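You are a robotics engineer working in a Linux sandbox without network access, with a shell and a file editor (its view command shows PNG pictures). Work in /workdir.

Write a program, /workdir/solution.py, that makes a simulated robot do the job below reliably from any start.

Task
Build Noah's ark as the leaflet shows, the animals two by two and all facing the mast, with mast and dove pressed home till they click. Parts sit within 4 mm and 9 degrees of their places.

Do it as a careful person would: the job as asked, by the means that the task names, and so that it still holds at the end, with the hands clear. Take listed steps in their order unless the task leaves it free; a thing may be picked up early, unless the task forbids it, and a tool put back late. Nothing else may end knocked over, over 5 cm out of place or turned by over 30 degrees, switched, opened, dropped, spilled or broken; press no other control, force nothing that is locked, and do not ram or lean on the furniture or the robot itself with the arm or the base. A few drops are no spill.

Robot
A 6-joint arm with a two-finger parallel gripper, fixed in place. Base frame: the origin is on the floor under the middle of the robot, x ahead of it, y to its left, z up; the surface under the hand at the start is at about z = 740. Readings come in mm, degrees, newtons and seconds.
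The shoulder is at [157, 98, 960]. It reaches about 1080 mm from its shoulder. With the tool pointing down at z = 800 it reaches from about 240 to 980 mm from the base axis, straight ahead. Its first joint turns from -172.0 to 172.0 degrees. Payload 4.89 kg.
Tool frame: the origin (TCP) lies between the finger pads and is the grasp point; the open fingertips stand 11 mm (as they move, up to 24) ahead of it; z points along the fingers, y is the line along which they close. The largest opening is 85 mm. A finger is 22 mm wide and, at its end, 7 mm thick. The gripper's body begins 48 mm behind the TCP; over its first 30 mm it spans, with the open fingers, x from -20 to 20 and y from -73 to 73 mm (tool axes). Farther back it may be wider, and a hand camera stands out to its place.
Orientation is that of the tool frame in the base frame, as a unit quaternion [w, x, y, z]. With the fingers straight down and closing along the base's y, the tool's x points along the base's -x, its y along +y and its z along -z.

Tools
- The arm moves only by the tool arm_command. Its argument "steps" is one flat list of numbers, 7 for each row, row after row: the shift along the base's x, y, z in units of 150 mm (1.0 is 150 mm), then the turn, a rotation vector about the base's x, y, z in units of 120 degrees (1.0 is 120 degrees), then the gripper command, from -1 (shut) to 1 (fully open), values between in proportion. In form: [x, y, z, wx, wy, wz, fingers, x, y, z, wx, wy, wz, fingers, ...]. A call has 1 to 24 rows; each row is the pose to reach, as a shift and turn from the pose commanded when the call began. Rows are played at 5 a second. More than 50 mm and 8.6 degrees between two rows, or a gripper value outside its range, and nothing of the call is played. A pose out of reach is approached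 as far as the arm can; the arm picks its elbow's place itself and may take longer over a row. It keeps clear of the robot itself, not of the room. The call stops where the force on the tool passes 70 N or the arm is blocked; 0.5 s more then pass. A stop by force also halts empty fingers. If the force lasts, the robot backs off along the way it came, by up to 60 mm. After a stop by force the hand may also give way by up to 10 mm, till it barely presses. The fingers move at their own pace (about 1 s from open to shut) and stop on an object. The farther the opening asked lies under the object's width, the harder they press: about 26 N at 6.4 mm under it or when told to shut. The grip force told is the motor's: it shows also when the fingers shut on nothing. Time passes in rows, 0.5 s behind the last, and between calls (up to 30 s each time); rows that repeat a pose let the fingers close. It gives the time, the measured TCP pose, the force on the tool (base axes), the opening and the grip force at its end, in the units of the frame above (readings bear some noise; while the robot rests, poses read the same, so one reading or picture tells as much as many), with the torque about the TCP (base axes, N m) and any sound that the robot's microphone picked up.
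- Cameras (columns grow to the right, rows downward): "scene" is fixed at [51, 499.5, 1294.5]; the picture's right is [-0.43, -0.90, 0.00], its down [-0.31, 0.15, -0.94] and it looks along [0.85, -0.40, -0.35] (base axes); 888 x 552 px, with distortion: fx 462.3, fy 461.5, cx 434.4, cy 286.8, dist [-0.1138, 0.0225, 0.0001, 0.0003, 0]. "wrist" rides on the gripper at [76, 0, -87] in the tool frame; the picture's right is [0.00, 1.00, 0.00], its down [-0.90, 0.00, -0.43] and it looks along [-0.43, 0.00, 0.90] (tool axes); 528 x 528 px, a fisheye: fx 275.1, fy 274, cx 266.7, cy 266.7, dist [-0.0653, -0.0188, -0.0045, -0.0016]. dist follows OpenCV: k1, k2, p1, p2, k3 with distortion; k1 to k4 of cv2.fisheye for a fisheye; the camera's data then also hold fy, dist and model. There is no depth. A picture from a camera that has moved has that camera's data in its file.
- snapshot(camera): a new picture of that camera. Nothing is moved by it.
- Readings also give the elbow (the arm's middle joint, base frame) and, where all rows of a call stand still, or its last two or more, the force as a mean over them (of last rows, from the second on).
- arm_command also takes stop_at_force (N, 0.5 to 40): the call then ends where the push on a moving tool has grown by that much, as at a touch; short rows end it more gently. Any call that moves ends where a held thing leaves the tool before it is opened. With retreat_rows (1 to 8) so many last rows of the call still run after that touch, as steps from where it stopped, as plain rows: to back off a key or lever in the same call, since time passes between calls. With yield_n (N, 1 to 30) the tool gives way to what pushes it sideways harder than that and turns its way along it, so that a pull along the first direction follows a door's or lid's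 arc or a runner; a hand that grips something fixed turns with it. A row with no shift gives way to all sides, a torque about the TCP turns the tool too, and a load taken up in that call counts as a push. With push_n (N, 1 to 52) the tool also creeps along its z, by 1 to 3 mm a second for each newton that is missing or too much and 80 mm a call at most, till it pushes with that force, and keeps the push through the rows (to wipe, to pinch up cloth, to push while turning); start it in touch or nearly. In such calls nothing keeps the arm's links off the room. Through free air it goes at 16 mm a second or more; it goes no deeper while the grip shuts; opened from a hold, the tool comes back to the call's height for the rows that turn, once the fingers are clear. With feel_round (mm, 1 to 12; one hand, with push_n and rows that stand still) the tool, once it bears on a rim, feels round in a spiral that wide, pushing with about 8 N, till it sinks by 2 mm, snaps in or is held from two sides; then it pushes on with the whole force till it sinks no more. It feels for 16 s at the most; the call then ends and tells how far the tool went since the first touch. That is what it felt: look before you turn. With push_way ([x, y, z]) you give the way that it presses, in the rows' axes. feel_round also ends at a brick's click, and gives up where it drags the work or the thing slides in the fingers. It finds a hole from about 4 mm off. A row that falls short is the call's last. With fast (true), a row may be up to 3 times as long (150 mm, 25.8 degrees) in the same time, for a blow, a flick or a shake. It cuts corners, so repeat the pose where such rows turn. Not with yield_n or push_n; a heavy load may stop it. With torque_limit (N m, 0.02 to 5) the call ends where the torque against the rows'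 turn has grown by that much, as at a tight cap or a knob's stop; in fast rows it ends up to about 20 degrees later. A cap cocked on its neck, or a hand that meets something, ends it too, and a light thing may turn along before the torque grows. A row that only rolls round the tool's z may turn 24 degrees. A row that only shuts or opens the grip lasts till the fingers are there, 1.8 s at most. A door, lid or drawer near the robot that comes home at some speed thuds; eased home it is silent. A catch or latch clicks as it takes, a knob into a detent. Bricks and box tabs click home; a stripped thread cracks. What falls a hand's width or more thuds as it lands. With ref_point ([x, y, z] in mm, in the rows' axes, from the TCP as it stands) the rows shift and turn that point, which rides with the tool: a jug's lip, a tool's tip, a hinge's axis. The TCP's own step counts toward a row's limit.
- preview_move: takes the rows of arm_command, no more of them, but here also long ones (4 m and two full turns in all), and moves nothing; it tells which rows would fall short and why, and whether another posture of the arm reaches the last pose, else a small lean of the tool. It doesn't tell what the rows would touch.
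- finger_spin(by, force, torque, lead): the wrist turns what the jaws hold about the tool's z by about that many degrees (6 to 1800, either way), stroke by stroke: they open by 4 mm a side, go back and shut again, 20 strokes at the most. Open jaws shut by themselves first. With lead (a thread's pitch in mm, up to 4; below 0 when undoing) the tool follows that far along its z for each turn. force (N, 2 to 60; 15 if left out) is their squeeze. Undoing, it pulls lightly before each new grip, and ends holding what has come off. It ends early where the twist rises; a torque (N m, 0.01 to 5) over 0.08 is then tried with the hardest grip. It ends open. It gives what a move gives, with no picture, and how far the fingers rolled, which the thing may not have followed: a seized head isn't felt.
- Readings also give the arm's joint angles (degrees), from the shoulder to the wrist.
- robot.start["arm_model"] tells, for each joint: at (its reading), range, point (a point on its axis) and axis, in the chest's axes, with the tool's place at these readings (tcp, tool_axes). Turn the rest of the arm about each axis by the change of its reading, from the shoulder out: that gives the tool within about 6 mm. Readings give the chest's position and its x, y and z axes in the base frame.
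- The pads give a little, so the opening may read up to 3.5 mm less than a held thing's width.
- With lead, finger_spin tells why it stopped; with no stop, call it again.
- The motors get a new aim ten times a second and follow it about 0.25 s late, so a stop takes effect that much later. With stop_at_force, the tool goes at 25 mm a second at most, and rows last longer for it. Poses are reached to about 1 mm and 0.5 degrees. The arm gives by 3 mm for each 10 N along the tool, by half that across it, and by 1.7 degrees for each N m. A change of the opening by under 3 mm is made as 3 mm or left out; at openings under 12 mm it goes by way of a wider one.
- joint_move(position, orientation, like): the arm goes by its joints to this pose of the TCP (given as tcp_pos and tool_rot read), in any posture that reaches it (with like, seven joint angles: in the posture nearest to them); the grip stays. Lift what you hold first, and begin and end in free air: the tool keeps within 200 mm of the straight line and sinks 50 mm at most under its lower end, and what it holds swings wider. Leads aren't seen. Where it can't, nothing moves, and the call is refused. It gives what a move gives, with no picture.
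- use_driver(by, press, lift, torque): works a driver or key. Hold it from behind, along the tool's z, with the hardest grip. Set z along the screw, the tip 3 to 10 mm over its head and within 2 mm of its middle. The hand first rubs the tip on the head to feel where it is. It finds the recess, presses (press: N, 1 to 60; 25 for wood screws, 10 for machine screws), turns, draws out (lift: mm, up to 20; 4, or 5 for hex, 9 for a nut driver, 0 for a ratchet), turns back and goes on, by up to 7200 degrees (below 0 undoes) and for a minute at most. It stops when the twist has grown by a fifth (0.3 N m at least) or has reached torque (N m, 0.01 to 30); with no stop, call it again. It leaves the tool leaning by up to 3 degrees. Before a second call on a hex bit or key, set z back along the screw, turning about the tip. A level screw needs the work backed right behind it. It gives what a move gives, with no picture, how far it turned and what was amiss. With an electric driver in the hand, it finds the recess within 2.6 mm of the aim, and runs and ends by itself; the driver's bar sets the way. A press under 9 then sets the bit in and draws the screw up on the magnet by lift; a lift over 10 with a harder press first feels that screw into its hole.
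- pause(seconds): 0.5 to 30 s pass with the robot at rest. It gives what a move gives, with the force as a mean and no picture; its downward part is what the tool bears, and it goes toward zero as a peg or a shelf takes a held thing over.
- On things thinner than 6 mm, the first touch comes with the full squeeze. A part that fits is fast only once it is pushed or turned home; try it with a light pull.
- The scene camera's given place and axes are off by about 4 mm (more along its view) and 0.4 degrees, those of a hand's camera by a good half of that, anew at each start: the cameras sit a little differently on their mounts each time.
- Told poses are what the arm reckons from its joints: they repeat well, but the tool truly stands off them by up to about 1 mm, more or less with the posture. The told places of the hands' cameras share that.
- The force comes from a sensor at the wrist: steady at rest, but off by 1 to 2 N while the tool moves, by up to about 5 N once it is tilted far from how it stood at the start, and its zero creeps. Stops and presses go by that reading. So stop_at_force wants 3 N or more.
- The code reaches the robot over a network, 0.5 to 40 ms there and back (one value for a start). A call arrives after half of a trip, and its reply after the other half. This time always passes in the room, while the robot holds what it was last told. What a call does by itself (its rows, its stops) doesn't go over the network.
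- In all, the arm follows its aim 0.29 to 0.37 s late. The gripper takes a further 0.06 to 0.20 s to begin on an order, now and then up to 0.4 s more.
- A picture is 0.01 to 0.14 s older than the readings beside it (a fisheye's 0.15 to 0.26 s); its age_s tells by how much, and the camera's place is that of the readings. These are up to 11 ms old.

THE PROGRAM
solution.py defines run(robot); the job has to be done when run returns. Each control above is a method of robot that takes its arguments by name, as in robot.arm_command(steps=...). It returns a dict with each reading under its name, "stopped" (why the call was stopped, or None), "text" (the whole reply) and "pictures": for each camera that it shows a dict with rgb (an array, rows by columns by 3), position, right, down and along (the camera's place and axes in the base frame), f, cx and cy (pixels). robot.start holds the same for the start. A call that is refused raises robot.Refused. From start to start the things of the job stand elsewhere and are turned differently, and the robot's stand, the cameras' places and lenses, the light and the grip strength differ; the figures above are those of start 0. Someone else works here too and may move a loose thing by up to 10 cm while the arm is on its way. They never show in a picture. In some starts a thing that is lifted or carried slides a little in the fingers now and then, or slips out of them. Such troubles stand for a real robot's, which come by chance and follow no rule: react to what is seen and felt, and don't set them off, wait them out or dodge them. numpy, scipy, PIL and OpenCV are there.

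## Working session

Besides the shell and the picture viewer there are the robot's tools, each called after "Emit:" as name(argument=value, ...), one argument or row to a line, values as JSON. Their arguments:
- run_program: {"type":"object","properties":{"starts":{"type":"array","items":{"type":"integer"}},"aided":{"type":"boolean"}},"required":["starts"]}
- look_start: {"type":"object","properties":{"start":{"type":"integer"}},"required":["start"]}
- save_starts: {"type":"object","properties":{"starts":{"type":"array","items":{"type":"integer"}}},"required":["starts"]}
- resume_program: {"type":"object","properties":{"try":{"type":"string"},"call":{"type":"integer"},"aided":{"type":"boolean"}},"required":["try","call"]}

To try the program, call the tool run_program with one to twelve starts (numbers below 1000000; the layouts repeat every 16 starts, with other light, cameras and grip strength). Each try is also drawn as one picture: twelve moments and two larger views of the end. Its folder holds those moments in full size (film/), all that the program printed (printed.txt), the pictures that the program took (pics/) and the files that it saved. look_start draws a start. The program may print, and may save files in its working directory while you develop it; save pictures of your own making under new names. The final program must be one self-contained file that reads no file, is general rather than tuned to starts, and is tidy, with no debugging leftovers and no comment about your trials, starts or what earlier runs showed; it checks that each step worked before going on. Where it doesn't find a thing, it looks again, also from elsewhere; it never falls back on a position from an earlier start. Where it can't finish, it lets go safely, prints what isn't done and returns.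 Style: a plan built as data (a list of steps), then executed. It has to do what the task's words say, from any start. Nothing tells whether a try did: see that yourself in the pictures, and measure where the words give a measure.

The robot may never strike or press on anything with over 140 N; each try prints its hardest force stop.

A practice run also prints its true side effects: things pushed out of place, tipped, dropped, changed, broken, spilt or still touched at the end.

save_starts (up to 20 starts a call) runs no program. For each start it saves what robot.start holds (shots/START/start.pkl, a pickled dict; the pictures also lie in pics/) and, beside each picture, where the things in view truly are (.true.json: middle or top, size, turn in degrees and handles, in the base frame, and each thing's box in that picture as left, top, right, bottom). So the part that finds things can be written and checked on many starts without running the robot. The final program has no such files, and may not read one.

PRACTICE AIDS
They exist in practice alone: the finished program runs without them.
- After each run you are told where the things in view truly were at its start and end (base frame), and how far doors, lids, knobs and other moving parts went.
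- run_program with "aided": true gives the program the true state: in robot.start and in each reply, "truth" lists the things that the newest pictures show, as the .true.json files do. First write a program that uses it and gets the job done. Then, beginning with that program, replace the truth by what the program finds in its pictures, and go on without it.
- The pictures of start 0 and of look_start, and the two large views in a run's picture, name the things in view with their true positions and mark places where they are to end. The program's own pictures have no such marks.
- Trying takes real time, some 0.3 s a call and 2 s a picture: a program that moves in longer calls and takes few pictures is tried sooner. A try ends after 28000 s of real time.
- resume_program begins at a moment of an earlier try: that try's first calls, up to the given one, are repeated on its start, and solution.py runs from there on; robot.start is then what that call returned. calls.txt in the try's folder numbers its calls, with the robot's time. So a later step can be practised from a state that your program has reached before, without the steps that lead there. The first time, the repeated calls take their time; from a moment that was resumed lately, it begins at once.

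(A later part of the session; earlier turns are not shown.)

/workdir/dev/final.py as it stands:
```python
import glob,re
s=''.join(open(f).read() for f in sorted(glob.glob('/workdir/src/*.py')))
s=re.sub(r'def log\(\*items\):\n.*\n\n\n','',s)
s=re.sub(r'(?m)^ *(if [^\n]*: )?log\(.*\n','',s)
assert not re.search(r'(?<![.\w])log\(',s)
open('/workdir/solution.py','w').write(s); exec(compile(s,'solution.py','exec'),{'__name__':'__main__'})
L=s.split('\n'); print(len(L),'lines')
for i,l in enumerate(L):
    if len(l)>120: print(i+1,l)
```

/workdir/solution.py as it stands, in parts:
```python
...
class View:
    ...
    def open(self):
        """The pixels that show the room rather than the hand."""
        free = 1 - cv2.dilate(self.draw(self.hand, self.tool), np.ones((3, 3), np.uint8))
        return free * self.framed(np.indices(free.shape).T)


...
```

Emit:
run_program(
  starts=[97,98,99,100,101,102],
  aided=true,
)

```text
start 97: the program ran to its end; ended at 1273 s after 684 calls; force stops 0; side effects: none; picture: runs/031_start97/film.png
truly, at the start (base frame, mm): ark hull middle [767.0, 189.0, 763.0], turned -41.0 degrees; cabin gable middle [420.0, 387.0, 782.0], turned -42.0 degrees; cabin wall middle [458.0, 428.0, 764.0], turned -42.0 degrees; cabin gable middle [495.0, 468.0, 782.0], turned -42.0 degrees; cabin wall middle [532.0, 509.0, 764.0], turned -42.0 degrees; cabin roof middle [1090.0, -67.0, 766.0], turned -55.0 degrees; wooden sheep middle [562.0, 152.0, 760.0], turned 94.0 degrees; wooden giraffe middle [708.0, 422.0, 782.0], turned 172.0 degrees; wooden lion middle [681.0, 79.0, 764.0], turned 20.0 degrees; wooden elephant middle [619.0, 15.0, 764.0], turned -28.0 degrees; wooden lion middle [790.0, -66.0, 764.0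], turned -106.0 degrees; wooden elephant middle [497.0, 280.0, 764.0], turned -84.0 degrees; wooden sheep middle [616.0, 84.0, 760.0], turned -123.0 degrees; wooden giraffe middle [536.0, 82.0, 782.0], turned 104.0 degrees; blue peg doll middle [721.0, -85.0, 767.0], turned -43.0 degrees; purple peg doll middle [841.0, -129.0, 767.0], turned 12.0 degrees
truly, at the end (base frame, mm): ark hull middle [767.0, 189.0, 763.0], turned -41.0 degrees; cabin gable middle [740.0, 213.0, 813.0], turned 49.0 degrees; cabin wall middle [750.0, 169.0, 805.0], turned 139.0 degrees; cabin gable middle [795.0, 166.0, 813.0], turned 49.0 degrees; cabin roof middle [767.0, 189.0, 843.0], turned 140.0 degrees; wooden sheep middle [644.0, 259.0, 796.0], turned -41.0 degrees; wooden giraffe middle [854.0, 151.0, 818.0], turned -41.0 degrees; wooden lion middle [892.0, 117.0, 800.0], turned -41.0 degrees; wooden elephant middle [719.0, 266.0, 800.0], turned -41.0 degrees; wooden lion middle [857.0, 76.0, 800.0], turned -40.0 degrees; wooden elephant middle [684.0, 225.0, 800.0], turned -40.0 degrees; wooden sheep middle [678.0, 300.0, 796.0], turned -41.0 degrees; wooden giraffe middle [818.0, 110.0, 818.0], turned -41.0 degrees; blue peg doll middle [611.0, 294.0, 803.0], turned -39.0 degrees; purple peg doll middle [639.0, 327.0, 803.0], turned -40.0 degrees; lookout ring middle [909.0, 68.0, 866.0], turned -93.0 degrees
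The ark is built.

start 98: the program ran to its end; ended at 1491 s after 793 calls; force stops 0; side effects: ark lion0 on the floor; picture: runs/031_start98/film.png
truly, at the start (base frame, mm): ark hull middle [654.0, 338.0, 763.0], turned -43.0 degrees; cabin gable middle [272.0, 429.0, 782.0], turned -30.0 degrees; cabin wall middle [300.0, 477.0, 764.0], turned -30.0 degrees; cabin gable middle [327.0, 525.0, 782.0], turned -30.0 degrees; cabin wall middle [354.0, 573.0, 764.0], turned -30.0 degrees; cabin roof middle [887.0, 108.0, 766.0], turned 77.0 degrees; wooden sheep middle [420.0, 232.0, 760.0], turned -30.0 degrees; wooden giraffe middle [509.0, 593.0, 782.0], turned 116.0 degrees; wooden lion middle [371.0, 299.0, 764.0], turned -179.0 degrees; wooden elephant middle [373.0, 363.0, 764.0], turned 47.0 degrees; wooden lion middle [454.0, 370.0, 764.0], turned -104.0 degrees; wooden elephant middle [461.0, 275.0, 764.0], turned -137.0 degrees; wooden sheep middle [589.0, 40.0, 760.0], turned -133.0 degrees; wooden giraffe middle [534.0, 155.0, 782.0], turned -115.0 degrees; blue peg doll middle [659.0, 145.0, 767.0], turned -115.0 degrees; purple peg doll middle [643.0, 58.0, 767.0], turned -175.0 degrees
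truly, at the end (base frame, mm): ark hull middle [654.0, 338.0, 763.0], turned -43.0 degrees; cabin wall middle [671.0, 358.0, 805.0], turned -44.0 degrees; cabin gable middle [628.0, 363.0, 813.0], turned 47.0 degrees; cabin wall middle [636.0, 320.0, 805.0], turned -44.0 degrees; cabin roof middle [654.0, 339.0, 843.0], turned -43.0 degrees; wooden sheep middle [571.0, 454.0, 796.0], turned -44.0 degrees; wooden giraffe middle [738.0, 296.0, 818.0], turned -44.0 degrees; wooden lion middle [-262.0, 309.0, 7.0], turned -41.0 degrees; wooden elephant middle [609.0, 418.0, 800.0], turned -43.0 degrees; wooden lion middle [775.0, 261.0, 800.0], turned -43.0 degrees; wooden elephant middle [572.0, 378.0, 800.0], turned -43.0 degrees; wooden sheep middle [533.0, 414.0, 796.0], turned -44.0 degrees; wooden giraffe middle [701.0, 256.0, 818.0], turned -44.0 degrees; blue peg doll middle [504.0, 451.0, 803.0], turned -42.0 degrees; purple peg doll middle [532.0, 482.0, 803.0], turned -44.0 degrees; lookout ring middle [790.0, 210.0, 866.0], turned -93.0 degrees
Not in place: lion

start 99: the program ran to its end; ended at 1549 s after 800 calls; force stops 0; side effects: none; picture: runs/031_start99/film.png
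truly, at the start (base frame, mm): ark hull middle [656.0, 327.0, 763.0], turned -47.0 degrees; cabin gable middle [262.0, 431.0, 782.0], turned -45.0 degrees; cabin wall middle [301.0, 470.0, 764.0], turned -45.0 degrees; cabin gable middle [339.0, 509.0, 782.0], turned -45.0 degrees; cabin wall middle [378.0, 548.0, 764.0], turned -45.0 degrees; cabin roof middle [847.0, 48.0, 766.0], turned -35.0 degrees; wooden sheep middle [279.0, 599.0, 760.0], turned 12.0 degrees; wooden giraffe middle [468.0, 672.0, 782.0], turned -118.0 degrees; wooden lion middle [581.0, 217.0, 764.0], turned 145.0 degrees; wooden elephant middle [648.0, 37.0, 764.0], turned -147.0 degrees; wooden lion middle [390.0, 398.0, 764.0], turned -47.0 degrees; wooden elephant middle [312.0, 339.0, 764.0], turned 54.0 degrees; wooden sheep middle [473.0, 285.0, 760.0], turned -169.0 degrees; wooden giraffe middle [444.0, 212.0, 782.0], turned -67.0 degrees; blue peg doll middle [539.0, 278.0, 767.0], turned 54.0 degrees; purple peg doll middle [618.0, -27.0, 767.0], turned -12.0 degrees
truly, at the end (base frame, mm): ark hull middle [656.0, 327.0, 763.0], turned -47.0 degrees; cabin wall middle [676.0, 344.0, 805.0], turned -47.0 degrees; cabin gable middle [632.0, 354.0, 813.0], turned 42.0 degrees; cabin wall middle [637.0, 310.0, 805.0], turned 133.0 degrees; cabin roof middle [656.0, 327.0, 843.0], turned 133.0 degrees; wooden sheep middle [580.0, 448.0, 796.0], turned -47.0 degrees; wooden giraffe middle [698.0, 243.0, 818.0], turned -47.0 degrees; wooden lion middle [732.0, 206.0, 800.0], turned -47.0 degrees; wooden elephant middle [577.0, 373.0, 800.0], turned -47.0 degrees; wooden lion middle [772.0, 243.0, 800.0], turned -47.0 degrees; wooden elephant middle [617.0, 410.0, 800.0], turned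 -47.0 degrees; wooden sheep middle [542.0, 411.0, 796.0], turned -47.0 degrees; wooden giraffe middle [737.0, 280.0, 818.0], turned -47.0 degrees; blue peg doll middle [513.0, 450.0, 803.0], turned -46.0 degrees; purple peg doll middle [544.0, 479.0, 803.0], turned -46.0 degrees; lookout ring middle [783.0, 190.0, 866.0], turned 82.0 degrees
The ark is built.

start 100: the program ran to its end; ended at 1359 s after 725 calls; force stops 0; side effects: none; picture: runs/031_start100/film.png
truly, at the start (base frame, mm): ark hull middle [639.0, 350.0, 763.0], turned -45.0 degrees; cabin gable middle [205.0, 480.0, 782.0], turned -59.0 degrees; cabin wall middle [252.0, 509.0, 764.0], turned -59.0 degrees; cabin gable middle [299.0, 538.0, 782.0], turned -59.0 degrees; cabin wall middle [346.0, 566.0, 764.0], turned -59.0 degrees; cabin roof middle [950.0, 50.0, 766.0], turned -113.0 degrees; wooden sheep middle [469.0, 244.0, 760.0], turned -57.0 degrees; wooden giraffe middle [548.0, 612.0, 782.0], turned -43.0 degrees; wooden lion middle [675.0, 96.0, 764.0], turned -6.0 degrees; wooden elephant middle [391.0, 330.0, 764.0], turned 34.0 degrees; wooden lion middle [446.0, 194.0, 764.0], turned -134.0 degrees; wooden elephant middle [572.0, 257.0, 764.0], turned -60.0 degrees; wooden sheep middle [741.0, -66.0, 760.0], turned 99.0 degrees; wooden giraffe middle [644.0, 159.0, 782.0], turned -67.0 degrees; blue peg doll middle [727.0, -129.0, 767.0], turned -87.0 degrees; purple peg doll middle [783.0, 107.0, 767.0], turned 25.0 degrees
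truly, at the end (base frame, mm): ark hull middle [639.0, 350.0, 763.0], turned -45.0 degrees; cabin wall middle [656.0, 369.0, 805.0], turned -45.0 degrees; cabin gable middle [613.0, 376.0, 813.0], turned 45.0 degrees; cabin wall middle [620.0, 332.0, 805.0], turned 135.0 degrees; cabin roof middle [639.0, 350.0, 843.0], turned 135.0 degrees; wooden sheep middle [559.0, 467.0, 796.0], turned -45.0 degrees; wooden giraffe middle [722.0, 306.0, 818.0], turned -45.0 degrees; wooden lion middle [719.0, 232.0, 800.0], turned -45.0 degrees; wooden elephant middle [596.0, 431.0, 800.0], turned -45.0 degrees; wooden lion middle [758.0, 270.0, 800.0], turned -45.0 degrees; wooden elephant middle [558.0, 392.0, 800.0], turned -45.0 degrees; wooden sheep middle [520.0, 429.0, 796.0], turned -45.0 degrees; wooden giraffe middle [683.0, 267.0, 818.0], turned -45.0 degrees; blue peg doll middle [491.0, 466.0, 803.0], turned -43.0 degrees; purple peg doll middle [520.0, 497.0, 803.0], turned -45.0 degrees; lookout ring middle [771.0, 218.0, 866.0], turned -153.0 degrees
The ark is built.

start 101: the program ran to its end; ended at 1762 s after 903 calls; force stops 0; side effects: none; picture: runs/031_start101/film.png
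truly, at the start (base frame, mm): ark hull middle [754.0, 369.0, 763.0], turned -43.0 degrees; cabin gable middle [345.0, 428.0, 782.0], turned -45.0 degrees; cabin wall middle [383.0, 467.0, 764.0], turned -45.0 degrees; cabin gable middle [422.0, 506.0, 782.0], turned -45.0 degrees; cabin wall middle [461.0, 545.0, 764.0], turned -45.0 degrees; cabin roof middle [978.0, 147.0, 766.0], turned -36.0 degrees; wooden sheep middle [616.0, 252.0, 760.0], turned 92.0 degrees; wooden giraffe middle [586.0, 588.0, 782.0], turned 111.0 degrees; wooden lion middle [494.0, 412.0, 764.0], turned -3.0 degrees; wooden elephant middle [528.0, 254.0, 764.0], turned 32.0 degrees; wooden lion middle [670.0, 279.0, 764.0], turned -45.0 degrees; wooden elephant middle [700.0, 175.0, 764.0], turned -149.0 degrees; wooden sheep middle [887.0, -113.0, 760.0], turned -43.0 degrees; wooden giraffe middle [749.0, 127.0, 782.0], turned -24.0 degrees; blue peg doll middle [696.0, 114.0, 767.0], turned -113.0 degrees; purple peg doll middle [834.0, 128.0, 767.0], turned -6.0 degrees
truly, at the end (base frame, mm): ark hull middle [754.0, 369.0, 763.0], turned -42.0 degrees; cabin gable middle [728.0, 393.0, 813.0], turned -132.0 degrees; cabin wall middle [737.0, 350.0, 805.0], turned -42.0 degrees; cabin wall middle [772.0, 389.0, 805.0], turned -42.0 degrees; cabin roof middle [754.0, 369.0, 843.0], turned 138.0 degrees; wooden sheep middle [669.0, 483.0, 796.0], turned -42.0 degrees; wooden giraffe middle [802.0, 288.0, 818.0], turned -42.0 degrees; wooden lion middle [876.0, 293.0, 800.0], turned -42.0 degrees; wooden elephant middle [707.0, 447.0, 800.0], turned -42.0 degrees; wooden lion middle [839.0, 254.0, 800.0], turned -42.0 degrees; wooden elephant middle [671.0, 408.0, 800.0],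 turned -42.0 degrees; wooden sheep middle [632.0, 443.0, 796.0], turned -42.0 degrees; wooden giraffe middle [839.0, 328.0, 818.0], turned -43.0 degrees; blue peg doll middle [602.0, 479.0, 803.0], turned -41.0 degrees; purple peg doll middle [630.0, 510.0, 803.0], turned -41.0 degrees; lookout ring middle [892.0, 243.0, 866.0], turned -60.0 degrees
The ark is built.

start 102: the program ran to its end; ended at 1734 s after 909 calls; force stops 0; side effects: none; picture: runs/031_start102/film.png
truly, at the start (base frame, mm): ark hull middle [714.0, 467.0, 763.0], turned -45.0 degrees; cabin gable middle [338.0, 627.0, 782.0], turned -46.0 degrees; cabin wall middle [378.0, 665.0, 764.0], turned -46.0 degrees; cabin gable middle [417.0, 703.0, 782.0], turned -46.0 degrees; cabin wall middle [457.0, 741.0, 764.0], turned -46.0 degrees; cabin roof middle [1051.0, 141.0, 766.0], turned 156.0 degrees; wooden sheep middle [690.0, 659.0, 760.0], turned 76.0 degrees; wooden giraffe middle [499.0, 490.0, 782.0], turned 155.0 degrees; wooden lion middle [689.0, 202.0, 764.0], turned -39.0 degrees; wooden elephant middle [593.0, 333.0, 764.0], turned -49.0 degrees; wooden lion middle [613.0, 388.0, 764.0], turned 79.0 degrees; wooden elephant middle [933.0, 277.0, 764.0], turned -95.0 degrees; wooden sheep middle [651.0, 294.0, 760.0], turned 25.0 degrees; wooden giraffe middle [718.0, 254.0, 782.0], turned 173.0 degrees; blue peg doll middle [770.0, 131.0, 767.0], turned -54.0 degrees; purple peg doll middle [890.0, 208.0, 767.0], turned 130.0 degrees
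truly, at the end (base frame, mm): ark hull middle [714.0, 467.0, 763.0], turned -45.0 degrees; cabin gable middle [688.0, 493.0, 813.0], turned 45.0 degrees; cabin wall middle [732.0, 486.0, 805.0], turned -45.0 degrees; cabin wall middle [695.0, 449.0, 805.0], turned -45.0 degrees; cabin roof middle [715.0, 466.0, 844.0], turned 135.0 degrees; wooden sheep middle [596.0, 547.0, 796.0], turned -45.0 degrees; wooden giraffe middle [759.0, 384.0, 818.0], turned -45.0 degrees; wooden lion middle [833.0, 387.0, 800.0], turned -45.0 degrees; wooden elephant middle [672.0, 548.0, 800.0], turned -45.0 degrees; wooden lion middle [794.0, 348.0, 800.0], turned -45.0 degrees; wooden elephant middle [633.0, 510.0, 800.0], turned -45.0 degrees; wooden sheep middle [634.0, 585.0, 796.0], turned -45.0 degrees; wooden giraffe middle [797.0, 423.0, 818.0], turned -45.0 degrees; blue peg doll middle [567.0, 583.0, 803.0], turned -45.0 degrees; purple peg doll middle [596.0, 614.0, 803.0], turned -46.0 degrees; lookout ring middle [846.0, 335.0, 866.0], turned 125.0 degrees
The ark is built.
```

```bash
cd /workdir && python dev/final.py && wc -l solution.py && diff dev/final_030.py solution.py | head -30 && python -c "import ast;ast.parse(open('solution.py').read())" && grep -n "open(\|truth\|imwrite\|pickle\|np.save" solution.py | head
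```

```text
2102 lines
2101 solution.py
1816,1817c1816,1817
<         view = self.look()
<         if thing not in self.scene.things or not self.refit(holder or thing, [view], (5, 5, 0, 0, 0, 8)):
---
>         view, stuck = self.look(), not holder and self.scene.is_lodged(thing)
>         if thing not in self.scene.things or not (self.refit(holder or thing, [view], (5, 5, 0, 0, 0, 8)) or stuck):
548:    def open(self):
```

Emit:
run_program(
  starts=[103,104,105,106,107,108,109,110,111,112,113,114],
  aided=false,
)

```text
start 103: the program ran to its end; ended at 793 s after 433 calls; force stops 0; side effects: none; picture: runs/032_start103/film.png
truly, at the start (base frame, mm): ark hull middle [679.0, 291.0, 763.0], turned -45.0 degrees; cabin gable middle [278.0, 451.0, 782.0], turned -53.0 degrees; cabin wall middle [322.0, 483.0, 764.0], turned -53.0 degrees; cabin gable middle [366.0, 516.0, 782.0], turned -53.0 degrees; cabin wall middle [410.0, 549.0, 764.0], turned -53.0 degrees; cabin roof middle [1017.0, -18.0, 766.0], turned -50.0 degrees; wooden sheep middle [422.0, 232.0, 760.0], turned -84.0 degrees; wooden giraffe middle [396.0, 371.0, 782.0], turned 147.0 degrees; wooden lion middle [499.0, 265.0, 764.0], turned -142.0 degrees; wooden elephant middle [547.0, 120.0, 764.0], turned -82.0 degrees; wooden lion middle [579.0, 229.0, 764.0], turned 14.0 degrees; wooden elephant middle [714.0, 74.0, 764.0], turned -10.0 degrees; wooden sheep middle [616.0, 66.0, 760.0], turned 147.0 degrees; wooden giraffe middle [678.0, 9.0, 782.0], turned -179.0 degrees; blue peg doll middle [885.0, -161.0, 767.0], turned 28.0 degrees; purple peg doll middle [803.0, -183.0, 767.0], turned 72.0 degrees
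truly, at the end (base frame, mm): ark hull middle [679.0, 290.0, 763.0], turned -45.0 degrees; cabin wall middle [697.0, 310.0, 805.0], turned -45.0 degrees; cabin gable middle [653.0, 316.0, 813.0], turned 45.0 degrees; cabin wall middle [660.0, 273.0, 805.0], turned -45.0 degrees; cabin roof middle [679.0, 291.0, 843.0], turned 135.0 degrees; wooden sheep middle [599.0, 409.0, 796.0], turned -45.0 degrees; wooden giraffe middle [762.0, 246.0, 818.0], turned -45.0 degrees; wooden lion middle [759.0, 172.0, 800.0], turned -45.0 degrees; wooden elephant middle [598.0, 334.0, 800.0], turned -45.0 degrees; wooden lion middle [798.0, 209.0, 800.0], turned -45.0 degrees; wooden elephant middle [636.0, 371.0, 800.0], turned -45.0 degrees; wooden sheep middle [562.0, 370.0, 796.0], turned -45.0 degrees; wooden giraffe middle [724.0, 208.0, 818.0], turned -45.0 degrees; blue peg doll middle [532.0, 409.0, 803.0], turned -44.0 degrees; purple peg doll middle [562.0, 438.0, 803.0], turned -46.0 degrees; lookout ring middle [811.0, 158.0, 866.0], turned -3.0 degrees
The ark is built.

start 104: the program ran to its end; ended at 756 s after 434 calls; force stops 0; side effects: none; picture: runs/032_start104/film.png
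truly, at the start (base frame, mm): ark hull middle [794.0, -65.0, 763.0], turned -90.0 degrees; cabin gable middle [640.0, 267.0, 782.0], turned -72.0 degrees; cabin wall middle [692.0, 284.0, 764.0], turned -72.0 degrees; cabin gable middle [744.0, 301.0, 782.0], turned -72.0 degrees; cabin wall middle [797.0, 318.0, 764.0], turned -72.0 degrees; cabin roof middle [800.0, -386.0, 766.0], turned -52.0 degrees; wooden sheep middle [613.0, -65.0, 760.0], turned 71.0 degrees; wooden giraffe middle [547.0, 93.0, 782.0], turned -133.0 degrees; wooden lion middle [649.0, 32.0, 764.0], turned -44.0 degrees; wooden elephant middle [906.0, 91.0, 764.0], turned 25.0 degrees; wooden lion middle [668.0, -292.0, 764.0], turned 5.0 degrees; wooden elephant middle [621.0, -222.0, 764.0], turned 128.0 degrees; wooden sheep middle [573.0, -161.0, 760.0], turned -148.0 degrees; wooden giraffe middle [628.0, 90.0, 782.0], turned 132.0 degrees; blue peg doll middle [788.0, -493.0, 767.0], turned -50.0 degrees; purple peg doll middle [530.0, -335.0, 767.0], turned -176.0 degrees
truly, at the end (base frame, mm): ark hull middle [794.0, -65.0, 763.0], turned -90.0 degrees; cabin wall middle [820.0, -64.0, 805.0], turned -90.0 degrees; cabin gable middle [795.0, -28.0, 813.0], turned 0.0 degrees; cabin wall middle [768.0, -64.0, 805.0], turned -91.0 degrees; cabin roof middle [794.0, -65.0, 843.0], turned 90.0 degrees; wooden sheep middle [822.0, 75.0, 796.0], turned -91.0 degrees; wooden giraffe middle [766.0, -154.0, 818.0], turned -90.0 degrees; wooden lion middle [820.0, -206.0, 800.0], turned -91.0 degrees; wooden elephant middle [768.0, 24.0, 800.0], turned -90.0 degrees; wooden lion middle [766.0, -205.0, 800.0], turned -90.0 degrees; wooden elephant middle [822.0, 23.0, 800.0], turned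 -91.0 degrees; wooden sheep middle [769.0, 75.0, 796.0], turned -91.0 degrees; wooden giraffe middle [820.0, -155.0, 818.0], turned -90.0 degrees; blue peg doll middle [774.0, 122.0, 803.0], turned -90.0 degrees; purple peg doll middle [817.0, 122.0, 803.0], turned -91.0 degrees; lookout ring middle [792.0, -251.0, 866.0], turned 85.0 degrees
The ark is built.

start 105: the program ran to its end; ended at 975 s after 548 calls; force stops 0; side effects: none; picture: runs/032_start105/film.png
truly, at the start (base frame, mm): ark hull middle [843.0, 64.0, 763.0], turned -87.0 degrees; cabin gable middle [687.0, 392.0, 782.0], turned -87.0 degrees; cabin wall middle [742.0, 396.0, 764.0], turned -87.0 degrees; cabin gable middle [797.0, 399.0, 782.0], turned -87.0 degrees; cabin wall middle [851.0, 402.0, 764.0], turned -87.0 degrees; cabin roof middle [856.0, -243.0, 766.0], turned -92.0 degrees; wooden sheep middle [697.0, 117.0, 760.0], turned -80.0 degrees; wooden giraffe middle [953.0, 229.0, 782.0], turned 82.0 degrees; wooden lion middle [616.0, -145.0, 764.0], turned -64.0 degrees; wooden elephant middle [711.0, 16.0, 764.0], turned -103.0 degrees; wooden lion middle [595.0, 265.0, 764.0], turned -103.0 degrees; wooden elephant middle [651.0, 129.0, 764.0], turned -87.0 degrees; wooden sheep middle [599.0, 90.0, 760.0], turned 172.0 degrees; wooden giraffe middle [710.0, 189.0, 782.0], turned -107.0 degrees; blue peg doll middle [698.0, -223.0, 767.0], turned 89.0 degrees; purple peg doll middle [690.0, -60.0, 767.0], turned 29.0 degrees
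truly, at the end (base frame, mm): ark hull middle [843.0, 64.0, 763.0], turned -87.0 degrees; cabin gable middle [845.0, 28.0, 813.0], turned 4.0 degrees; cabin wall middle [869.0, 66.0, 805.0], turned -87.0 degrees; cabin gable middle [841.0, 101.0, 813.0], turned 3.0 degrees; cabin wall middle [817.0, 63.0, 805.0], turned 93.0 degrees; cabin roof middle [843.0, 64.0, 843.0], turned 94.0 degrees; wooden sheep middle [862.0, 205.0, 796.0], turned -87.0 degrees; wooden giraffe middle [874.0, -24.0, 818.0], turned -87.0 degrees; wooden lion middle [825.0, -78.0, 800.0], turned -87.0 degrees; wooden elephant middle [864.0, 153.0, 800.0], turned -86.0 degrees; wooden lion middle [878.0, -75.0, 800.0], turned -86.0 degrees; wooden elephant middle [811.0, 150.0, 800.0], turned -87.0 degrees; wooden sheep middle [807.0, 201.0, 796.0], turned -87.0 degrees; wooden giraffe middle [821.0, -28.0, 818.0], turned -86.0 degrees; blue peg doll middle [810.0, 249.0, 803.0], turned -87.0 degrees; purple peg doll middle [852.0, 252.0, 803.0], turned -87.0 degrees
wall: it is not in the fingers
dove: it is not in the fingers
The ark is built.

start 106: the program ran to its end; ended at 837 s after 467 calls; force stops 0; side effects: none; picture: runs/032_start106/film.png
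truly, at the start (base frame, mm): ark hull middle [714.0, 255.0, 763.0], turned -45.0 degrees; cabin gable middle [388.0, 438.0, 782.0], turned -42.0 degrees; cabin wall middle [425.0, 479.0, 764.0], turned -42.0 degrees; cabin gable middle [462.0, 520.0, 782.0], turned -42.0 degrees; cabin wall middle [499.0, 561.0, 764.0], turned -42.0 degrees; cabin roof middle [972.0, -6.0, 766.0], turned 39.0 degrees; wooden sheep middle [385.0, 282.0, 760.0], turned -108.0 degrees; wooden giraffe middle [352.0, 326.0, 782.0], turned 152.0 degrees; wooden lion middle [765.0, -58.0, 764.0], turned 94.0 degrees; wooden elephant middle [471.0, 310.0, 764.0], turned 154.0 degrees; wooden lion middle [626.0, 145.0, 764.0], turned 24.0 degrees; wooden elephant middle [531.0, 198.0, 764.0], turned 47.0 degrees; wooden sheep middle [668.0, 25.0, 760.0], turned 24.0 degrees; wooden giraffe middle [739.0, -154.0, 782.0], turned -34.0 degrees; blue peg doll middle [701.0, 63.0, 767.0], turned -60.0 degrees; purple peg doll middle [820.0, -192.0, 767.0], turned 143.0 degrees
truly, at the end (base frame, mm): ark hull middle [714.0, 254.0, 763.0], turned -45.0 degrees; cabin wall middle [731.0, 273.0, 805.0], turned -45.0 degrees; cabin gable middle [688.0, 280.0, 813.0], turned 45.0 degrees; cabin wall middle [695.0, 236.0, 805.0], turned -45.0 degrees; cabin roof middle [714.0, 254.0, 843.0], turned -45.0 degrees; wooden sheep middle [595.0, 334.0, 796.0], turned -45.0 degrees; wooden giraffe middle [758.0, 171.0, 818.0], turned -45.0 degrees; wooden lion middle [794.0, 135.0, 800.0], turned -45.0 degrees; wooden elephant middle [633.0, 297.0, 800.0], turned -45.0 degrees; wooden lion middle [832.0, 173.0, 800.0], turned -45.0 degrees; wooden elephant middle [671.0, 335.0, 800.0], turned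 -45.0 degrees; wooden sheep middle [634.0, 372.0, 796.0], turned -45.0 degrees; wooden giraffe middle [796.0, 209.0, 818.0], turned -45.0 degrees; blue peg doll middle [566.0, 371.0, 803.0], turned -45.0 degrees; purple peg doll middle [596.0, 402.0, 803.0], turned -46.0 degrees; lookout ring middle [845.0, 122.0, 866.0], turned 121.0 degrees
ring: it is not where it was seen
The ark is built.

start 107: the program ran to its end; ended at 744 s after 425 calls; force stops 0; side effects: none; picture: runs/032_start107/film.png
truly, at the start (base frame, mm): ark hull middle [660.0, 394.0, 763.0], turned -47.0 degrees; cabin gable middle [239.0, 544.0, 782.0], turned -53.0 degrees; cabin wall middle [283.0, 577.0, 764.0], turned -53.0 degrees; cabin gable middle [327.0, 610.0, 782.0], turned -53.0 degrees; cabin wall middle [371.0, 643.0, 764.0], turned -53.0 degrees; cabin roof middle [873.0, 140.0, 766.0], turned 132.0 degrees; wooden sheep middle [642.0, 197.0, 760.0], turned -144.0 degrees; wooden giraffe middle [495.0, 389.0, 782.0], turned -34.0 degrees; wooden lion middle [377.0, 385.0, 764.0], turned 49.0 degrees; wooden elephant middle [414.0, 347.0, 764.0], turned 12.0 degrees; wooden lion middle [497.0, 272.0, 764.0], turned 8.0 degrees; wooden elephant middle [374.0, 293.0, 764.0], turned 108.0 degrees; wooden sheep middle [572.0, 236.0, 760.0], turned 39.0 degrees; wooden giraffe middle [637.0, 111.0, 782.0], turned -151.0 degrees; blue peg doll middle [810.0, 12.0, 767.0], turned -123.0 degrees; purple peg doll middle [950.0, 34.0, 767.0], turned -130.0 degrees
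truly, at the end (base frame, mm): ark hull middle [659.0, 394.0, 763.0], turned -47.0 degrees; cabin wall middle [679.0, 410.0, 805.0], turned -47.0 degrees; cabin gable middle [635.0, 420.0, 813.0], turned 43.0 degrees; cabin wall middle [641.0, 375.0, 805.0], turned -47.0 degrees; cabin roof middle [659.0, 394.0, 844.0], turned -47.0 degrees; wooden sheep middle [584.0, 515.0, 796.0], turned -47.0 degrees; wooden giraffe middle [741.0, 346.0, 818.0], turned -47.0 degrees; wooden lion middle [775.0, 309.0, 800.0], turned -47.0 degrees; wooden elephant middle [620.0, 477.0, 800.0], turned -47.0 degrees; wooden lion middle [735.0, 272.0, 800.0], turned -47.0 degrees; wooden elephant middle [580.0, 439.0, 800.0], turned -47.0 degrees; wooden sheep middle [545.0, 478.0, 796.0], turned -47.0 degrees; wooden giraffe middle [701.0, 309.0, 818.0], turned -47.0 degrees; blue peg doll middle [517.0, 516.0, 803.0], turned -45.0 degrees; purple peg doll middle [548.0, 546.0, 803.0], turned -49.0 degrees; lookout ring middle [786.0, 257.0, 866.0], turned 97.0 degrees
The ark is built.

start 108: the program ran to its end; ended at 911 s after 496 calls; force stops 0; side effects: none; picture: runs/032_start108/film.png
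truly, at the start (base frame, mm): ark hull middle [650.0, 359.0, 763.0], turned -46.0 degrees; cabin gable middle [265.0, 547.0, 782.0], turned -68.0 degrees; cabin wall middle [316.0, 567.0, 764.0], turned -68.0 degrees; cabin gable middle [367.0, 588.0, 782.0], turned -68.0 degrees; cabin wall middle [418.0, 608.0, 764.0], turned -68.0 degrees; cabin roof middle [921.0, 166.0, 766.0], turned -23.0 degrees; wooden sheep middle [381.0, 379.0, 760.0], turned -129.0 degrees; wooden giraffe middle [491.0, 216.0, 782.0], turned 149.0 degrees; wooden lion middle [459.0, 377.0, 764.0], turned 85.0 degrees; wooden elephant middle [504.0, 311.0, 764.0], turned 88.0 degrees; wooden lion middle [683.0, 14.0, 764.0], turned 29.0 degrees; wooden elephant middle [540.0, 256.0, 764.0], turned 143.0 degrees; wooden sheep middle [698.0, 137.0, 760.0], turned 132.0 degrees; wooden giraffe middle [989.0, -25.0, 782.0], turned 128.0 degrees; blue peg doll middle [760.0, 46.0, 767.0], turned 100.0 degrees; purple peg doll middle [852.0, 82.0, 767.0], turned -63.0 degrees
truly, at the end (base frame, mm): ark hull middle [650.0, 359.0, 763.0], turned -46.0 degrees; cabin wall middle [668.0, 378.0, 805.0], turned -46.0 degrees; cabin gable middle [625.0, 385.0, 813.0], turned 44.0 degrees; cabin wall middle [632.0, 341.0, 805.0], turned -46.0 degrees; cabin roof middle [650.0, 359.0, 843.0], turned 134.0 degrees; wooden sheep middle [571.0, 478.0, 796.0], turned -46.0 degrees; wooden giraffe middle [693.0, 275.0, 818.0], turned -46.0 degrees; wooden lion middle [766.0, 276.0, 800.0], turned -46.0 degrees; wooden elephant middle [569.0, 403.0, 800.0], turned -46.0 degrees; wooden lion middle [727.0, 239.0, 800.0], turned -46.0 degrees; wooden elephant middle [608.0, 441.0, 800.0], turned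 -46.0 degrees; wooden sheep middle [533.0, 441.0, 796.0], turned -46.0 degrees; wooden giraffe middle [732.0, 313.0, 818.0], turned -46.0 degrees; blue peg doll middle [504.0, 479.0, 803.0], turned -47.0 degrees; purple peg doll middle [535.0, 509.0, 803.0], turned -46.0 degrees; lookout ring middle [779.0, 225.0, 866.0], turned -16.0 degrees
elephant: it is not in the fingers
The ark is built.

start 109: the program ran to its end; ended at 903 s after 487 calls; force stops 0; side effects: none; picture: runs/032_start109/film.png
truly, at the start (base frame, mm): ark hull middle [792.0, 399.0, 763.0], turned -46.0 degrees; cabin gable middle [386.0, 537.0, 782.0], turned -47.0 degrees; cabin wall middle [426.0, 574.0, 764.0], turned -47.0 degrees; cabin gable middle [466.0, 612.0, 782.0], turned -47.0 degrees; cabin wall middle [506.0, 649.0, 764.0], turned -47.0 degrees; cabin roof middle [1102.0, 58.0, 766.0], turned 5.0 degrees; wooden sheep middle [566.0, 267.0, 760.0], turned -54.0 degrees; wooden giraffe middle [626.0, 332.0, 782.0], turned -108.0 degrees; wooden lion middle [757.0, 258.0, 764.0], turned -60.0 degrees; wooden elephant middle [707.0, 141.0, 764.0], turned 137.0 degrees; wooden lion middle [651.0, 216.0, 764.0], turned 98.0 degrees; wooden elephant middle [687.0, 268.0, 764.0], turned 34.0 degrees; wooden sheep middle [591.0, 445.0, 760.0], turned 113.0 degrees; wooden giraffe middle [815.0, 82.0, 782.0], turned -24.0 degrees; blue peg doll middle [959.0, 184.0, 767.0], turned -171.0 degrees; purple peg doll middle [914.0, 103.0, 767.0], turned 0.0 degrees
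truly, at the end (base frame, mm): ark hull middle [792.0, 399.0, 763.0], turned -46.0 degrees; cabin gable middle [817.0, 373.0, 813.0], turned 44.0 degrees; cabin wall middle [810.0, 417.0, 805.0], turned -47.0 degrees; cabin gable middle [767.0, 425.0, 813.0], turned 44.0 degrees; cabin wall middle [774.0, 381.0, 805.0], turned -46.0 degrees; cabin roof middle [792.0, 399.0, 843.0], turned -46.0 degrees; wooden sheep middle [714.0, 519.0, 796.0], turned -46.0 degrees; wooden giraffe middle [836.0, 315.0, 818.0], turned -46.0 degrees; wooden lion middle [909.0, 315.0, 800.0], turned -46.0 degrees; wooden elephant middle [711.0, 443.0, 800.0], turned -46.0 degrees; wooden lion middle [870.0, 279.0, 800.0], turned -46.0 degrees; wooden elephant middle [751.0, 480.0, 800.0], turned -47.0 degrees; wooden sheep middle [676.0, 482.0, 796.0], turned -47.0 degrees; wooden giraffe middle [873.0, 352.0, 818.0], turned -46.0 degrees; blue peg doll middle [648.0, 519.0, 803.0], turned -45.0 degrees; purple peg doll middle [678.0, 549.0, 803.0], turned -44.0 degrees
elephant: it is not in the fingers
elephant: it is not where it was seen
The ark is built.

start 110: the program ran to its end; ended at 802 s after 442 calls; force stops 0; side effects: none; picture: runs/032_start110/film.png
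truly, at the start (base frame, mm): ark hull middle [700.0, 343.0, 763.0], turned -48.0 degrees; cabin gable middle [374.0, 489.0, 782.0], turned -30.0 degrees; cabin wall middle [401.0, 537.0, 764.0], turned -30.0 degrees; cabin gable middle [428.0, 584.0, 782.0], turned -30.0 degrees; cabin wall middle [456.0, 632.0, 764.0], turned -30.0 degrees; cabin roof middle [1029.0, 60.0, 766.0], turned 60.0 degrees; wooden sheep middle [584.0, 258.0, 760.0], turned 104.0 degrees; wooden giraffe middle [500.0, 348.0, 782.0], turned 102.0 degrees; wooden lion middle [536.0, 195.0, 764.0], turned -164.0 degrees; wooden elephant middle [338.0, 374.0, 764.0], turned -52.0 degrees; wooden lion middle [825.0, -114.0, 764.0], turned -55.0 degrees; wooden elephant middle [700.0, 160.0, 764.0], turned 5.0 degrees; wooden sheep middle [649.0, 221.0, 760.0], turned -180.0 degrees; wooden giraffe middle [761.0, 77.0, 782.0], turned 92.0 degrees; blue peg doll middle [618.0, 52.0, 767.0], turned 76.0 degrees; purple peg doll middle [905.0, -97.0, 767.0], turned -21.0 degrees
truly, at the end (base frame, mm): ark hull middle [699.0, 342.0, 763.0], turned -48.0 degrees; cabin wall middle [718.0, 360.0, 805.0], turned -48.0 degrees; cabin gable middle [675.0, 369.0, 813.0], turned 42.0 degrees; cabin wall middle [680.0, 325.0, 805.0], turned -48.0 degrees; cabin roof middle [699.0, 343.0, 843.0], turned -48.0 degrees; wooden sheep middle [626.0, 464.0, 796.0], turned -48.0 degrees; wooden giraffe middle [740.0, 258.0, 818.0], turned -48.0 degrees; wooden lion middle [814.0, 255.0, 800.0], turned -47.0 degrees; wooden elephant middle [621.0, 389.0, 800.0], turned -48.0 degrees; wooden lion middle [774.0, 220.0, 800.0], turned -48.0 degrees; wooden elephant middle [660.0, 425.0, 800.0], turned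 -48.0 degrees; wooden sheep middle [585.0, 427.0, 796.0], turned -48.0 degrees; wooden giraffe middle [780.0, 294.0, 818.0], turned -48.0 degrees; blue peg doll middle [558.0, 466.0, 803.0], turned -46.0 degrees; purple peg doll middle [589.0, 495.0, 803.0], turned -47.0 degrees; lookout ring middle [825.0, 204.0, 866.0], turned 155.0 degrees
The ark is built.

start 111: the program ran to its end; ended at 799 s after 442 calls; force stops 0; side effects: none; picture: runs/032_start111/film.png
truly, at the start (base frame, mm): ark hull middle [665.0, 361.0, 763.0], turned -46.0 degrees; cabin gable middle [293.0, 458.0, 782.0], turned -29.0 degrees; cabin wall middle [320.0, 506.0, 764.0], turned -29.0 degrees; cabin gable middle [347.0, 554.0, 782.0], turned -29.0 degrees; cabin wall middle [373.0, 602.0, 764.0], turned -29.0 degrees; cabin roof middle [974.0, 100.0, 766.0], turned -8.0 degrees; wooden sheep middle [422.0, 436.0, 760.0], turned -96.0 degrees; wooden giraffe middle [665.0, 536.0, 782.0], turned 53.0 degrees; wooden lion middle [521.0, 220.0, 764.0], turned 172.0 degrees; wooden elephant middle [561.0, 244.0, 764.0], turned 145.0 degrees; wooden lion middle [677.0, 167.0, 764.0], turned -126.0 degrees; wooden elephant middle [751.0, -54.0, 764.0], turned 111.0 degrees; wooden sheep middle [651.0, 99.0, 760.0], turned 35.0 degrees; wooden giraffe middle [852.0, 150.0, 782.0], turned -57.0 degrees; blue peg doll middle [802.0, 121.0, 767.0], turned -66.0 degrees; purple peg doll middle [776.0, 63.0, 767.0], turned 102.0 degrees
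truly, at the end (base frame, mm): ark hull middle [665.0, 361.0, 763.0], turned -46.0 degrees; cabin wall middle [683.0, 380.0, 805.0], turned -46.0 degrees; cabin gable middle [640.0, 388.0, 813.0], turned 44.0 degrees; cabin wall middle [646.0, 343.0, 805.0], turned -46.0 degrees; cabin roof middle [666.0, 360.0, 843.0], turned 134.0 degrees; wooden sheep middle [549.0, 443.0, 796.0], turned -46.0 degrees; wooden giraffe middle [747.0, 315.0, 818.0], turned -46.0 degrees; wooden lion middle [743.0, 242.0, 800.0], turned -46.0 degrees; wooden elephant middle [623.0, 443.0, 800.0], turned -46.0 degrees; wooden lion middle [782.0, 278.0, 800.0], turned -46.0 degrees; wooden elephant middle [585.0, 406.0, 800.0], turned -46.0 degrees; wooden sheep middle [587.0, 481.0, 796.0], turned -46.0 degrees; wooden giraffe middle [708.0, 278.0, 818.0], turned -46.0 degrees; blue peg doll middle [520.0, 481.0, 803.0], turned -47.0 degrees; purple peg doll middle [550.0, 511.0, 803.0], turned -47.0 degrees; lookout ring middle [795.0, 227.0, 866.0], turned -10.0 degrees
The ark is built.

start 112: the program ran to its end; ended at 53 s after 36 calls; force stops 0; side effects: none; picture: runs/032_start112/film.png
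truly, at the start (base frame, mm): ark hull middle [752.0, 91.0, 763.0], turned -89.0 degrees; cabin gable middle [595.0, 451.0, 782.0], turned -79.0 degrees; cabin wall middle [649.0, 462.0, 764.0], turned -79.0 degrees; cabin gable middle [703.0, 472.0, 782.0], turned -79.0 degrees; cabin wall middle [757.0, 483.0, 764.0], turned -79.0 degrees; cabin roof middle [556.0, -389.0, 766.0], turned 134.0 degrees; wooden sheep middle [584.0, -84.0, 760.0], turned 16.0 degrees; wooden giraffe middle [540.0, 286.0, 782.0], turned 58.0 degrees; wooden lion middle [647.0, 301.0, 764.0], turned 85.0 degrees; wooden elephant middle [521.0, 103.0, 764.0], turned 125.0 degrees; wooden lion middle [576.0, 206.0, 764.0], turned 149.0 degrees; wooden elephant middle [586.0, -192.0, 764.0], turned 160.0 degrees; wooden sheep middle [580.0, 145.0, 760.0], turned 157.0 degrees; wooden giraffe middle [571.0, -258.0, 782.0], turned 119.0 degrees; blue peg doll middle [498.0, -81.0, 767.0], turned 165.0 degrees; purple peg doll middle [670.0, -170.0, 767.0], turned 169.0 degrees
truly, at the end (base frame, mm): ark hull middle [752.0, 91.0, 763.0], turned -89.0 degrees; cabin gable middle [595.0, 451.0, 782.0], turned -79.0 degrees; cabin wall middle [649.0, 462.0, 764.0], turned -79.0 degrees; cabin gable middle [703.0, 472.0, 782.0], turned -79.0 degrees; cabin wall middle [757.0, 483.0, 764.0], turned -79.0 degrees; cabin roof middle [556.0, -389.0, 766.0], turned 134.0 degrees; wooden sheep middle [584.0, -84.0, 760.0], turned 16.0 degrees; wooden giraffe middle [540.0, 286.0, 782.0], turned 58.0 degrees; wooden lion middle [647.0, 301.0, 764.0], turned 85.0 degrees; wooden elephant middle [521.0, 103.0, 764.0], turned 125.0 degrees; wooden lion middle [576.0, 206.0, 764.0], turned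 149.0 degrees; wooden elephant middle [586.0, -192.0, 764.0], turned 160.0 degrees; wooden sheep middle [580.0, 145.0, 760.0], turned 157.0 degrees; wooden giraffe middle [571.0, -258.0, 782.0], turned 119.0 degrees; blue peg doll middle [498.0, -81.0, 767.0], turned 165.0 degrees; purple peg doll middle [670.0, -170.0, 767.0], turned 169.0 degrees
Stopped: the hull is not to be seen
Not in place: gable, gable, wall, wall, roof, giraffe, giraffe, elephant, elephant, lion, lion, sheep, sheep, purple doll, blue doll, mast, ring, dove, rainbow

start 113: the program ran to its end; ended at 800 s after 443 calls; force stops 0; side effects: none; picture: runs/032_start113/film.png
truly, at the start (base frame, mm): ark hull middle [767.0, 189.0, 763.0], turned -41.0 degrees; cabin gable middle [420.0, 387.0, 782.0], turned -42.0 degrees; cabin wall middle [458.0, 428.0, 764.0], turned -42.0 degrees; cabin gable middle [495.0, 468.0, 782.0], turned -42.0 degrees; cabin wall middle [532.0, 509.0, 764.0], turned -42.0 degrees; cabin roof middle [1090.0, -67.0, 766.0], turned -55.0 degrees; wooden sheep middle [562.0, 152.0, 760.0], turned 94.0 degrees; wooden giraffe middle [708.0, 422.0, 782.0], turned 172.0 degrees; wooden lion middle [681.0, 79.0, 764.0], turned 20.0 degrees; wooden elephant middle [619.0, 15.0, 764.0], turned -28.0 degrees; wooden lion middle [790.0, -66.0, 764.0], turned -106.0 degrees; wooden elephant middle [497.0, 280.0, 764.0], turned -84.0 degrees; wooden sheep middle [616.0, 84.0, 760.0], turned -123.0 degrees; wooden giraffe middle [536.0, 82.0, 782.0], turned 104.0 degrees; blue peg doll middle [721.0, -85.0, 767.0], turned -43.0 degrees; purple peg doll middle [841.0, -129.0, 767.0], turned 12.0 degrees
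truly, at the end (base frame, mm): ark hull middle [767.0, 189.0, 763.0], turned -41.0 degrees; cabin wall middle [783.0, 209.0, 805.0], turned -40.0 degrees; cabin gable middle [740.0, 213.0, 813.0], turned 50.0 degrees; cabin wall middle [750.0, 169.0, 805.0], turned -40.0 degrees; cabin roof middle [767.0, 189.0, 843.0], turned 140.0 degrees; wooden sheep middle [678.0, 301.0, 796.0], turned -41.0 degrees; wooden giraffe middle [853.0, 151.0, 818.0], turned -41.0 degrees; wooden lion middle [892.0, 118.0, 800.0], turned -40.0 degrees; wooden elephant middle [683.0, 225.0, 800.0], turned -41.0 degrees; wooden lion middle [857.0, 77.0, 800.0], turned -40.0 degrees; wooden elephant middle [718.0, 267.0, 800.0], turned -41.0 degrees; wooden sheep middle [643.0, 260.0, 796.0], turned -40.0 degrees; wooden giraffe middle [818.0, 110.0, 818.0], turned -41.0 degrees; blue peg doll middle [611.0, 294.0, 803.0], turned -40.0 degrees; purple peg doll middle [638.0, 327.0, 803.0], turned -41.0 degrees; lookout ring middle [909.0, 68.0, 866.0], turned -94.0 degrees
The ark is built.

start 114: the program ran to its end; ended at 756 s after 435 calls; force stops 0; side effects: none; picture: runs/032_start114/film.png
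truly, at the start (base frame, mm): ark hull middle [654.0, 338.0, 763.0], turned -43.0 degrees; cabin gable middle [272.0, 429.0, 782.0], turned -30.0 degrees; cabin wall middle [300.0, 477.0, 764.0], turned -30.0 degrees; cabin gable middle [327.0, 525.0, 782.0], turned -30.0 degrees; cabin wall middle [354.0, 573.0, 764.0], turned -30.0 degrees; cabin roof middle [887.0, 108.0, 766.0], turned 77.0 degrees; wooden sheep middle [420.0, 232.0, 760.0], turned -30.0 degrees; wooden giraffe middle [509.0, 593.0, 782.0], turned 116.0 degrees; wooden lion middle [371.0, 299.0, 764.0], turned -179.0 degrees; wooden elephant middle [373.0, 363.0, 764.0], turned 47.0 degrees; wooden lion middle [454.0, 370.0, 764.0], turned -104.0 degrees; wooden elephant middle [461.0, 275.0, 764.0], turned -137.0 degrees; wooden sheep middle [589.0, 40.0, 760.0], turned -133.0 degrees; wooden giraffe middle [534.0, 155.0, 782.0], turned -115.0 degrees; blue peg doll middle [659.0, 145.0, 767.0], turned -115.0 degrees; purple peg doll middle [643.0, 58.0, 767.0], turned -175.0 degrees
truly, at the end (base frame, mm): ark hull middle [654.0, 338.0, 763.0], turned -43.0 degrees; cabin wall middle [672.0, 356.0, 805.0], turned -43.0 degrees; cabin gable middle [628.0, 363.0, 813.0], turned 47.0 degrees; cabin wall middle [636.0, 318.0, 805.0], turned -43.0 degrees; cabin roof middle [653.0, 339.0, 844.0], turned -43.0 degrees; wooden sheep middle [533.0, 415.0, 796.0], turned -44.0 degrees; wooden giraffe middle [738.0, 295.0, 818.0], turned -43.0 degrees; wooden lion middle [737.0, 222.0, 800.0], turned -43.0 degrees; wooden elephant middle [609.0, 418.0, 800.0], turned -44.0 degrees; wooden lion middle [774.0, 260.0, 800.0], turned -44.0 degrees; wooden elephant middle [571.0, 378.0, 800.0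], turned -43.0 degrees; wooden sheep middle [571.0, 454.0, 796.0], turned -43.0 degrees; wooden giraffe middle [701.0, 256.0, 818.0], turned -44.0 degrees; blue peg doll middle [503.0, 451.0, 803.0], turned -43.0 degrees; purple peg doll middle [533.0, 482.0, 803.0], turned -43.0 degrees; lookout ring middle [789.0, 209.0, 866.0], turned -95.0 degrees
The ark is built.
```

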